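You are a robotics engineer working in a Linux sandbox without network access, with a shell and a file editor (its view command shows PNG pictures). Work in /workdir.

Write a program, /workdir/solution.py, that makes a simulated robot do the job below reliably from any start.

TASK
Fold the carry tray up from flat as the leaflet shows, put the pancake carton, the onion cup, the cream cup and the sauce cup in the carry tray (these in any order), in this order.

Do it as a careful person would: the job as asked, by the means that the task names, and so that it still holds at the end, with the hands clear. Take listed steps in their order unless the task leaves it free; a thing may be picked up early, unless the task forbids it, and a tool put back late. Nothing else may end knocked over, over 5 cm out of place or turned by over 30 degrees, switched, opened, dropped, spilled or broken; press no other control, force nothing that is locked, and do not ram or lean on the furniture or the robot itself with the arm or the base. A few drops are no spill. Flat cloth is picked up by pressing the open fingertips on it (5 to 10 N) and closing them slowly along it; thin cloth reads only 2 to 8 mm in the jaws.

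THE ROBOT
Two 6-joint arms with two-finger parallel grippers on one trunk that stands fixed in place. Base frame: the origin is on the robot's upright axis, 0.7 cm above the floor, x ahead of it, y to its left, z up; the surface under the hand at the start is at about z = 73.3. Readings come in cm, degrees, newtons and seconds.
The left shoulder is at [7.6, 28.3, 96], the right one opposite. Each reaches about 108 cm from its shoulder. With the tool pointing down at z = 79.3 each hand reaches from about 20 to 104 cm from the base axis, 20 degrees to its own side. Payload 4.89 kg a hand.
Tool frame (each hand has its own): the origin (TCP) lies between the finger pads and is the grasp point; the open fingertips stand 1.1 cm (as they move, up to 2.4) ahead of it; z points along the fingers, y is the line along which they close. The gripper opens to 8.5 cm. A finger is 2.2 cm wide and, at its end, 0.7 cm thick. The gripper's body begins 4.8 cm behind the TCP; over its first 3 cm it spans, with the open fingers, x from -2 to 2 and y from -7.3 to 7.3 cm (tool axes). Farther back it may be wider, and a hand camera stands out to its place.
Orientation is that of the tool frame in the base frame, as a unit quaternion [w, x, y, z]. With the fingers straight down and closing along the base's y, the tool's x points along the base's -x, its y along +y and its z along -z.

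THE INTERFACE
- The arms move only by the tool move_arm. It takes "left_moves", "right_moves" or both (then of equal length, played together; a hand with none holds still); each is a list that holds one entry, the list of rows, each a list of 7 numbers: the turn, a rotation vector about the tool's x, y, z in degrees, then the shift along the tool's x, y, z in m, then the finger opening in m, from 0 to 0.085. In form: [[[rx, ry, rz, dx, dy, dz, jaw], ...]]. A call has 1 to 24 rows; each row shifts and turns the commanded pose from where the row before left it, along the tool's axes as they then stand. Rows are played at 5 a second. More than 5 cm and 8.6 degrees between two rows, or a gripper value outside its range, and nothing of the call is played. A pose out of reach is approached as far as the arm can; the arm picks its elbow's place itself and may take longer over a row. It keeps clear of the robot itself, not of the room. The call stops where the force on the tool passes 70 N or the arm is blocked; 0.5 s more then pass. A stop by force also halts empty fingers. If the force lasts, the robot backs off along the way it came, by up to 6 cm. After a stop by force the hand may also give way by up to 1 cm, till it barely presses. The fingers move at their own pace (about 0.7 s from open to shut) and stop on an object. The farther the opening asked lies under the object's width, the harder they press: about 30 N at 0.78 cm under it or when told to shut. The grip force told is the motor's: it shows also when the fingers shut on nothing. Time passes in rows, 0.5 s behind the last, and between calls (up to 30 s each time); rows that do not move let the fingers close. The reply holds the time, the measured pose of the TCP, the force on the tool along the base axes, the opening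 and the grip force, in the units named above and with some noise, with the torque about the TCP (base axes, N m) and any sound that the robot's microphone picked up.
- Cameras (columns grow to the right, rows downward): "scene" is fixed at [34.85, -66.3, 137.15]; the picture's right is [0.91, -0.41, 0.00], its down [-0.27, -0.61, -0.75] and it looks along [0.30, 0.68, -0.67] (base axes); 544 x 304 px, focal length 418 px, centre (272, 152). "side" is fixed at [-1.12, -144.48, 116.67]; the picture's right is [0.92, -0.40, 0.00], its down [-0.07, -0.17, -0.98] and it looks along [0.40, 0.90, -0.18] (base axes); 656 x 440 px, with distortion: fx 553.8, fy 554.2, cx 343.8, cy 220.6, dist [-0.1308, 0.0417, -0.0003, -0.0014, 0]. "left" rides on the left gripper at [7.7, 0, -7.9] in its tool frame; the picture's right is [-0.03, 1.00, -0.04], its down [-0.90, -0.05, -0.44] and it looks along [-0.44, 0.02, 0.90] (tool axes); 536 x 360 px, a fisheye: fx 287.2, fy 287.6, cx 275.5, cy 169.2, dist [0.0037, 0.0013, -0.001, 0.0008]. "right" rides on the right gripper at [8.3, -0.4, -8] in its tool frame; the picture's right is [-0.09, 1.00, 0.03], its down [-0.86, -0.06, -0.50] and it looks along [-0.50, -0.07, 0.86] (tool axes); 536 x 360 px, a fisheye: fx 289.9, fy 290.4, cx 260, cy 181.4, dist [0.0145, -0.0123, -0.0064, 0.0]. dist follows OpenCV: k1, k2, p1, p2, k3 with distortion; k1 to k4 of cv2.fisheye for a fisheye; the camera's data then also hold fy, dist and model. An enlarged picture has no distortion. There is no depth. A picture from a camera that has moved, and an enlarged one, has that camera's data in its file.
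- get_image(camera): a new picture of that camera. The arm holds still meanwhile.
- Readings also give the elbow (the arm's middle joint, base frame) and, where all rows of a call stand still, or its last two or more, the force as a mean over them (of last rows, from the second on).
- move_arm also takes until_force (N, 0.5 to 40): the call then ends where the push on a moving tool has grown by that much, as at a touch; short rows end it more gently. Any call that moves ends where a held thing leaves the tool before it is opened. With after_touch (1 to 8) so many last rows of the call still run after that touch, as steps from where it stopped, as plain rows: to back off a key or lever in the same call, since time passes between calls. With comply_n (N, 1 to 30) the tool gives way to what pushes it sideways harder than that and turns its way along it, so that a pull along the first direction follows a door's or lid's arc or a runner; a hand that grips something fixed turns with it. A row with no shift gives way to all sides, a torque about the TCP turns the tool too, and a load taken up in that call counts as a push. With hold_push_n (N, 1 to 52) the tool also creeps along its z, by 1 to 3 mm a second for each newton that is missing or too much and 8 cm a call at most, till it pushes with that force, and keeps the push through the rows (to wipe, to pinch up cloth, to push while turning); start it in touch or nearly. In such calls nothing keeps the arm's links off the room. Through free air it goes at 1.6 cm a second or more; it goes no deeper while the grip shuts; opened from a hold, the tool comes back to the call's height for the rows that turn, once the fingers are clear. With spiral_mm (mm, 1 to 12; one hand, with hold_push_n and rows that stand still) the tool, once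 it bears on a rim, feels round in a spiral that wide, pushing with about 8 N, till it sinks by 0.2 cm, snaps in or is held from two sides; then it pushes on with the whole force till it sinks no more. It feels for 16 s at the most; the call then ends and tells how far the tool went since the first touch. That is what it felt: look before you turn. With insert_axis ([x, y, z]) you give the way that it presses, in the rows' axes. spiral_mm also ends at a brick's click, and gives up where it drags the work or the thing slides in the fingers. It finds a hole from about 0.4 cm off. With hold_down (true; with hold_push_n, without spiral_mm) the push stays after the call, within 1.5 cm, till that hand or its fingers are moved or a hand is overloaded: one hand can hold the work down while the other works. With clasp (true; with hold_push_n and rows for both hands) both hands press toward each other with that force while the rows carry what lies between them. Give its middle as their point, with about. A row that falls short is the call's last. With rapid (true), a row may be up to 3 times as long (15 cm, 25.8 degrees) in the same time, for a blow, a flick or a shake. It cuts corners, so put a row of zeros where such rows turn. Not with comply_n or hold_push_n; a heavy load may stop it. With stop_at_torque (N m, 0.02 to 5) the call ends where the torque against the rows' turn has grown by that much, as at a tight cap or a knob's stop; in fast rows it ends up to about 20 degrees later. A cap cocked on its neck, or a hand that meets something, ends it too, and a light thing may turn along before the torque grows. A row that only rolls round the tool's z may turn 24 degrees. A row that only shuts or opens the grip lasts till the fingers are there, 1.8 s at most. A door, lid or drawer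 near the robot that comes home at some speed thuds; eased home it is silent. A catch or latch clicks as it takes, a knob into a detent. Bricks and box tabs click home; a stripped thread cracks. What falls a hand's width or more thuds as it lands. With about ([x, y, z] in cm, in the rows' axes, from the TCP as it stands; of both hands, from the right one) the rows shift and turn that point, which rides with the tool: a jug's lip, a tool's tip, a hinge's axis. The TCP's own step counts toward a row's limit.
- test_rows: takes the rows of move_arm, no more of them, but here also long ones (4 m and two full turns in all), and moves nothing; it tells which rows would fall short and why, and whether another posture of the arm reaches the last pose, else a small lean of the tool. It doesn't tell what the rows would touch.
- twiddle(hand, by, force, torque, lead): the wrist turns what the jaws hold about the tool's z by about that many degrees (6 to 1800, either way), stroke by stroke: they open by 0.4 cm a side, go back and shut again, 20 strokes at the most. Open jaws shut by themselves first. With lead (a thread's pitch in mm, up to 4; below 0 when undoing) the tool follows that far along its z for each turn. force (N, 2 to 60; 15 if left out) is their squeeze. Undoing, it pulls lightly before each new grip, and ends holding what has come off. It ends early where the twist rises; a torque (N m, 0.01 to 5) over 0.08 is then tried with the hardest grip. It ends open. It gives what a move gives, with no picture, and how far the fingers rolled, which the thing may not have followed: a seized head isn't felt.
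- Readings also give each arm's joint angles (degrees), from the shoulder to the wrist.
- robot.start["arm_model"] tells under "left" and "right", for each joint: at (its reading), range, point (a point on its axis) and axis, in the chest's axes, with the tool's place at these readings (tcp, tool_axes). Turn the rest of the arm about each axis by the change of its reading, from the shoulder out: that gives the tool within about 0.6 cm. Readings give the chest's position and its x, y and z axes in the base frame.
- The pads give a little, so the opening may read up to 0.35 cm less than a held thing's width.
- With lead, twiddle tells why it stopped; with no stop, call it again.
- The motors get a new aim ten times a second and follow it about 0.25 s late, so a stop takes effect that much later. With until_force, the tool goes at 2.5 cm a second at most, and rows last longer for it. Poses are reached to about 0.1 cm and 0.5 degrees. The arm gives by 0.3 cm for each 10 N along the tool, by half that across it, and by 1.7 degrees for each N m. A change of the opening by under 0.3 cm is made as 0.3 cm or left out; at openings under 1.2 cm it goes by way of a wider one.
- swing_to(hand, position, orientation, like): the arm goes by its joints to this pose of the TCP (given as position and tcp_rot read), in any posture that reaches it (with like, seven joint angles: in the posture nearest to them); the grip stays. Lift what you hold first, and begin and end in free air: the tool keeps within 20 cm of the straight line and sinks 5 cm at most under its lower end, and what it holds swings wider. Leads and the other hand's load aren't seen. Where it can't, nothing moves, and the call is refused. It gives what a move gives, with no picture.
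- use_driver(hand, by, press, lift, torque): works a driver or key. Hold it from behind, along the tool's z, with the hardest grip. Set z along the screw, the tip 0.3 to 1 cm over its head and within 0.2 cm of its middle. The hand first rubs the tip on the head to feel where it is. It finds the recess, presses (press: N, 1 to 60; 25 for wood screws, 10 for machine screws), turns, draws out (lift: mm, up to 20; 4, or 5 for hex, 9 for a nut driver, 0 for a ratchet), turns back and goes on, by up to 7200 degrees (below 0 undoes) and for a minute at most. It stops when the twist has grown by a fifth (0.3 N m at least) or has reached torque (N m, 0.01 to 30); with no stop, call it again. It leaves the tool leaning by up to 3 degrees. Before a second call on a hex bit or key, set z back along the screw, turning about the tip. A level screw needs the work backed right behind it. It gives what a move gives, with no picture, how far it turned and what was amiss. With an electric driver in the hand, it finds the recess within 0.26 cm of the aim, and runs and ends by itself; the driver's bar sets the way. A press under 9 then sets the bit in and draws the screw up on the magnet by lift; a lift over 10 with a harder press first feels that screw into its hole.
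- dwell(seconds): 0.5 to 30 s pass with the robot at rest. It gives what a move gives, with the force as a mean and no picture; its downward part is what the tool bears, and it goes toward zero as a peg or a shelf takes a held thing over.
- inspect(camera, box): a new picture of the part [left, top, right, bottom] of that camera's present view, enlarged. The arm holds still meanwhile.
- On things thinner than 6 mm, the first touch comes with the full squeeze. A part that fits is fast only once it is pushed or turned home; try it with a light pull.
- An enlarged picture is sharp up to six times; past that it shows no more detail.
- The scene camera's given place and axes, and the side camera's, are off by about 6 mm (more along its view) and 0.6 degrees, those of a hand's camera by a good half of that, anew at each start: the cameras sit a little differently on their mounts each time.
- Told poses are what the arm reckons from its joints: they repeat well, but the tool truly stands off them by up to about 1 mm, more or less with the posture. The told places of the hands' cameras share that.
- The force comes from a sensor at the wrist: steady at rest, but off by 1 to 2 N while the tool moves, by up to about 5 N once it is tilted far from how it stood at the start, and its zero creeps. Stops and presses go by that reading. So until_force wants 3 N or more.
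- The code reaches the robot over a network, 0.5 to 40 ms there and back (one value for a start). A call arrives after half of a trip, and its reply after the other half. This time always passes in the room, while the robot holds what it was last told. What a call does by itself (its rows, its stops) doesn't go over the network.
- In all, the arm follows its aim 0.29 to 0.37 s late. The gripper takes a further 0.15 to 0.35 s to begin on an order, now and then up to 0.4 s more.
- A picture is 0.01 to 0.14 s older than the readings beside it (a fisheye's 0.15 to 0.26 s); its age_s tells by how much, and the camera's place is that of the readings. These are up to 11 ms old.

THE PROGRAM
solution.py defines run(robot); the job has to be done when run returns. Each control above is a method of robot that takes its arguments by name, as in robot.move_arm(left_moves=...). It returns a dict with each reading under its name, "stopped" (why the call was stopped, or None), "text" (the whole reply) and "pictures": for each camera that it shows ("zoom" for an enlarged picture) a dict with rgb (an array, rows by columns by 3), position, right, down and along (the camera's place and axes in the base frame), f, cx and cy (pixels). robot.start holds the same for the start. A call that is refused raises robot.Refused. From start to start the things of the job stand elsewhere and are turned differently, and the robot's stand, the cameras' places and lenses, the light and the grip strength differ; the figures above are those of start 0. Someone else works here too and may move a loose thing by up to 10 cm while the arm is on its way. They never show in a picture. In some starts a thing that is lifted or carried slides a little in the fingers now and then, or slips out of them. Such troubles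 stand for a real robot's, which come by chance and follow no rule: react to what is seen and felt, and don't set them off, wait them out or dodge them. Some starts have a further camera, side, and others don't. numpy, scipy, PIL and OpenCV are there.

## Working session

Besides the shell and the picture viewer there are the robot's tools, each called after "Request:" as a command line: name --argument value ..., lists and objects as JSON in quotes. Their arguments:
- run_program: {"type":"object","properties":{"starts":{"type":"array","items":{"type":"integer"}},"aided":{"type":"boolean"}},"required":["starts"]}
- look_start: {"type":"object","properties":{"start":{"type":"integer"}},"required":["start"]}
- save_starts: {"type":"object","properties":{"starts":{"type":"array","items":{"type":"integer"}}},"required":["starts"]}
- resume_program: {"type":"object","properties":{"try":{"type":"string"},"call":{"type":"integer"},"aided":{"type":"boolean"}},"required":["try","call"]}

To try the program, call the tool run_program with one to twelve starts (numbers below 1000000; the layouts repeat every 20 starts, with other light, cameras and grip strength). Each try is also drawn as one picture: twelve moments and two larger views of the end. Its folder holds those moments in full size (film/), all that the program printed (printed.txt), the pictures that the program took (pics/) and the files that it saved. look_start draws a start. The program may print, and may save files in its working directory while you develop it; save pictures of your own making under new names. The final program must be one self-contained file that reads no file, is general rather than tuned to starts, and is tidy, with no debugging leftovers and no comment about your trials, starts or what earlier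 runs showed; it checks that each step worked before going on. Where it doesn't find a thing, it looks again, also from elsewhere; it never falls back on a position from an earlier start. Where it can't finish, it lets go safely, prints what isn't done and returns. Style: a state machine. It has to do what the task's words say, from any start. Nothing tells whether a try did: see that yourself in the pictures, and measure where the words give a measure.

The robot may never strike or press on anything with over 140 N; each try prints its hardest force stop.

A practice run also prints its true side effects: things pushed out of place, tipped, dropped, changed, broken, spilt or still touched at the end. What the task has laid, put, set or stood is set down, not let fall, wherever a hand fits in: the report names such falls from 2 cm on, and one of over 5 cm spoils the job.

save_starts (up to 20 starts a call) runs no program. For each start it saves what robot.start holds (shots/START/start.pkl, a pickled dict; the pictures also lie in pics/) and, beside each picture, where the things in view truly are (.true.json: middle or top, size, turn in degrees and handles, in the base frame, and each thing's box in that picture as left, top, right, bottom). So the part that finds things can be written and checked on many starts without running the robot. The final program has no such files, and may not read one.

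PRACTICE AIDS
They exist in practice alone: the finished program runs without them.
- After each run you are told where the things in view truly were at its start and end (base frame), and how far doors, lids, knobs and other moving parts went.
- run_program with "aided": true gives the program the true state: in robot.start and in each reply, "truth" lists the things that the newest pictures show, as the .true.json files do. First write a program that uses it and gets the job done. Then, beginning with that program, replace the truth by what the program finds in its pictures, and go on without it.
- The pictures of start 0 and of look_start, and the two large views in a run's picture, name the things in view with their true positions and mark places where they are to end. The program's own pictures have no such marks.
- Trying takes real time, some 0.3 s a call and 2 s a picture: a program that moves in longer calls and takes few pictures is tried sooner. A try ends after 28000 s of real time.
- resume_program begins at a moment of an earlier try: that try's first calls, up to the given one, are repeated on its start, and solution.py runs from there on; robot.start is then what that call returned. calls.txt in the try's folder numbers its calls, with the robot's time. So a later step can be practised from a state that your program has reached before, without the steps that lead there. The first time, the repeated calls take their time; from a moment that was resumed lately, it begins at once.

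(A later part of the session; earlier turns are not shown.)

View /workdir/tmp/leaflets2.png

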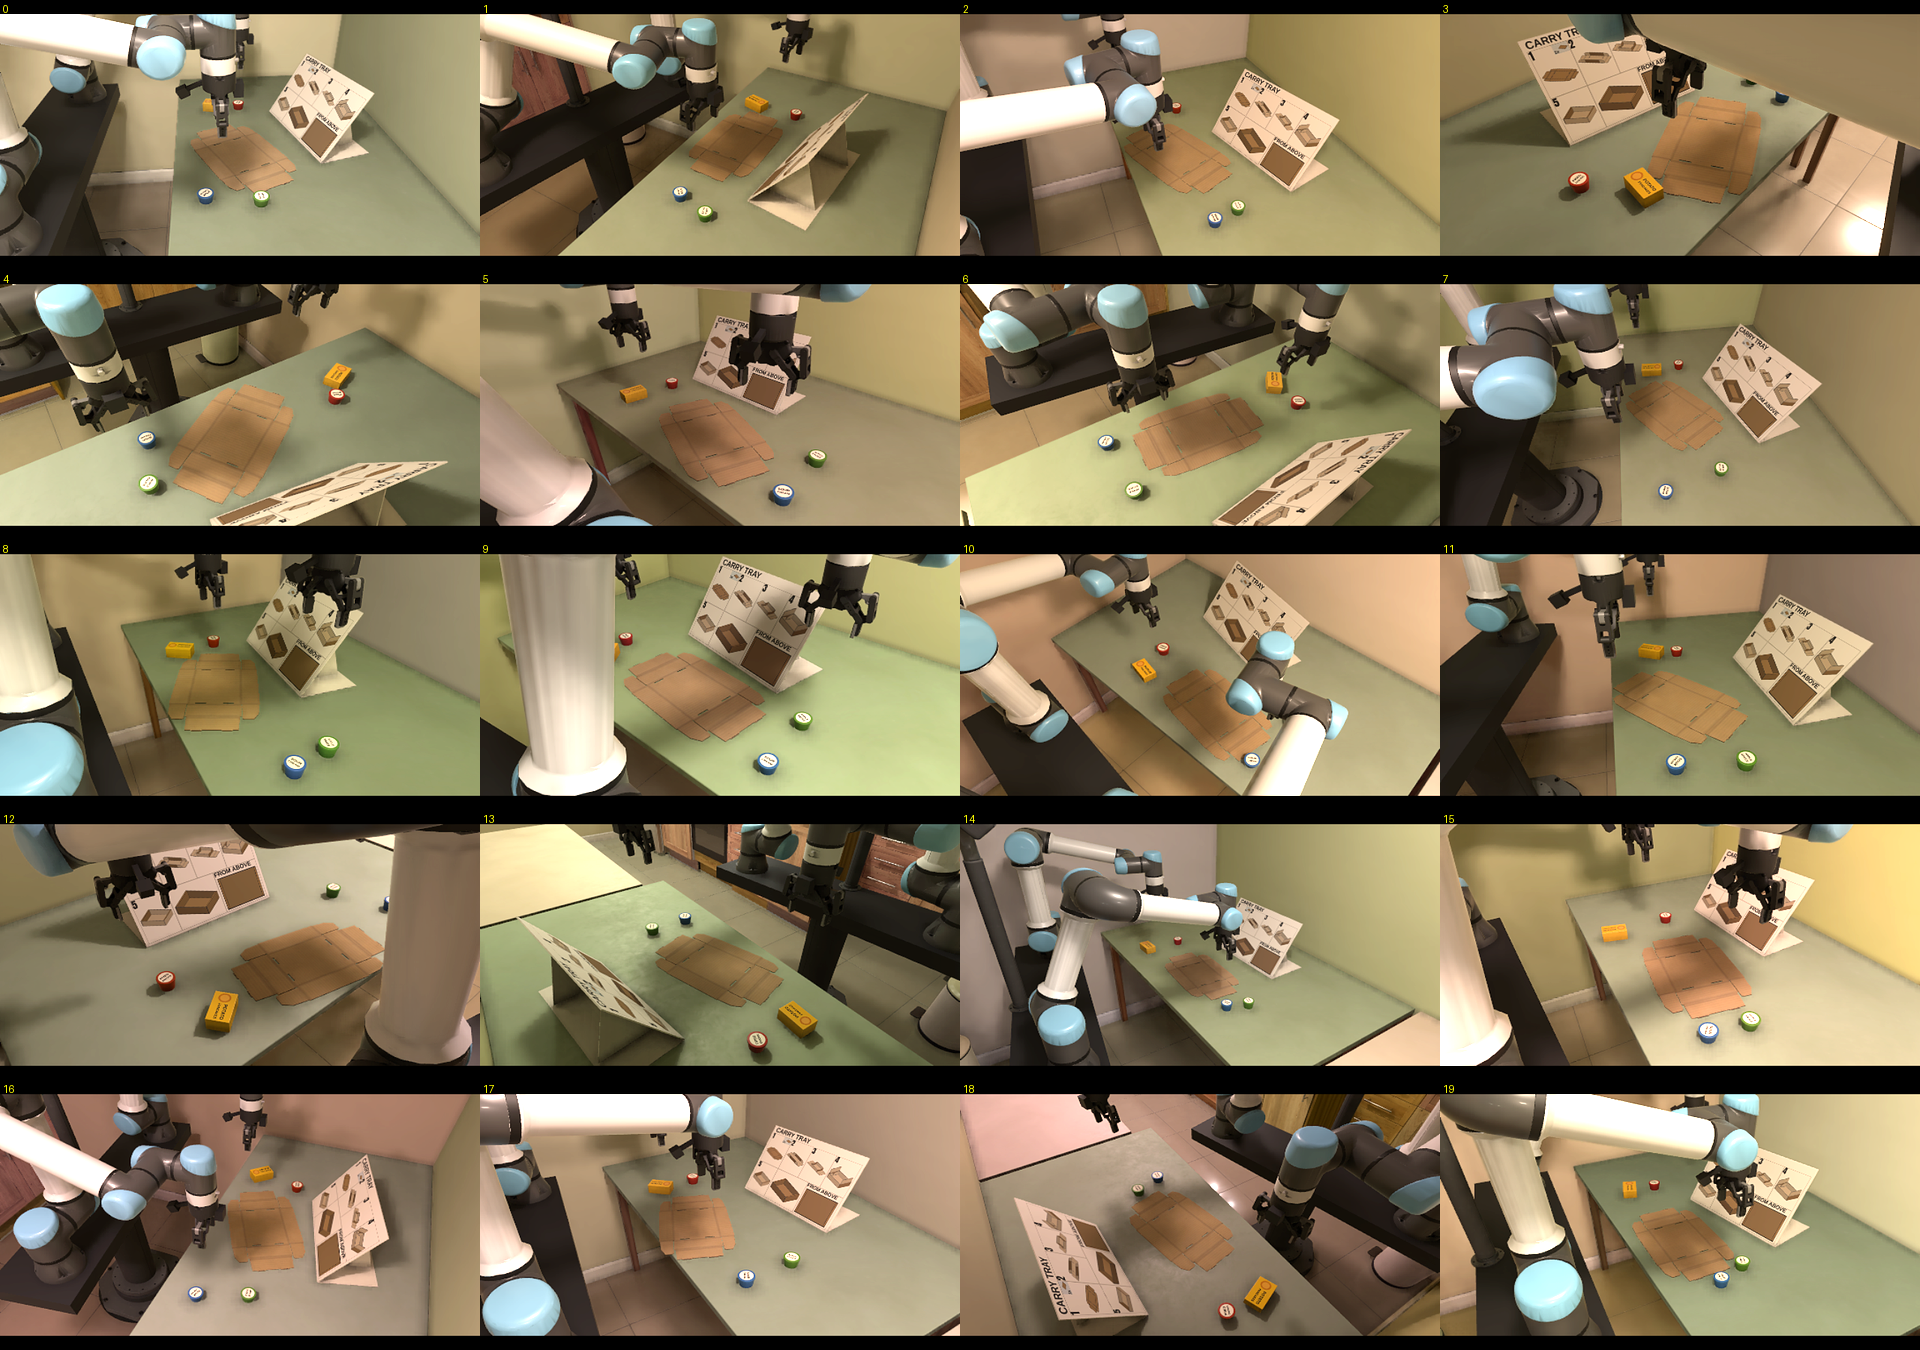

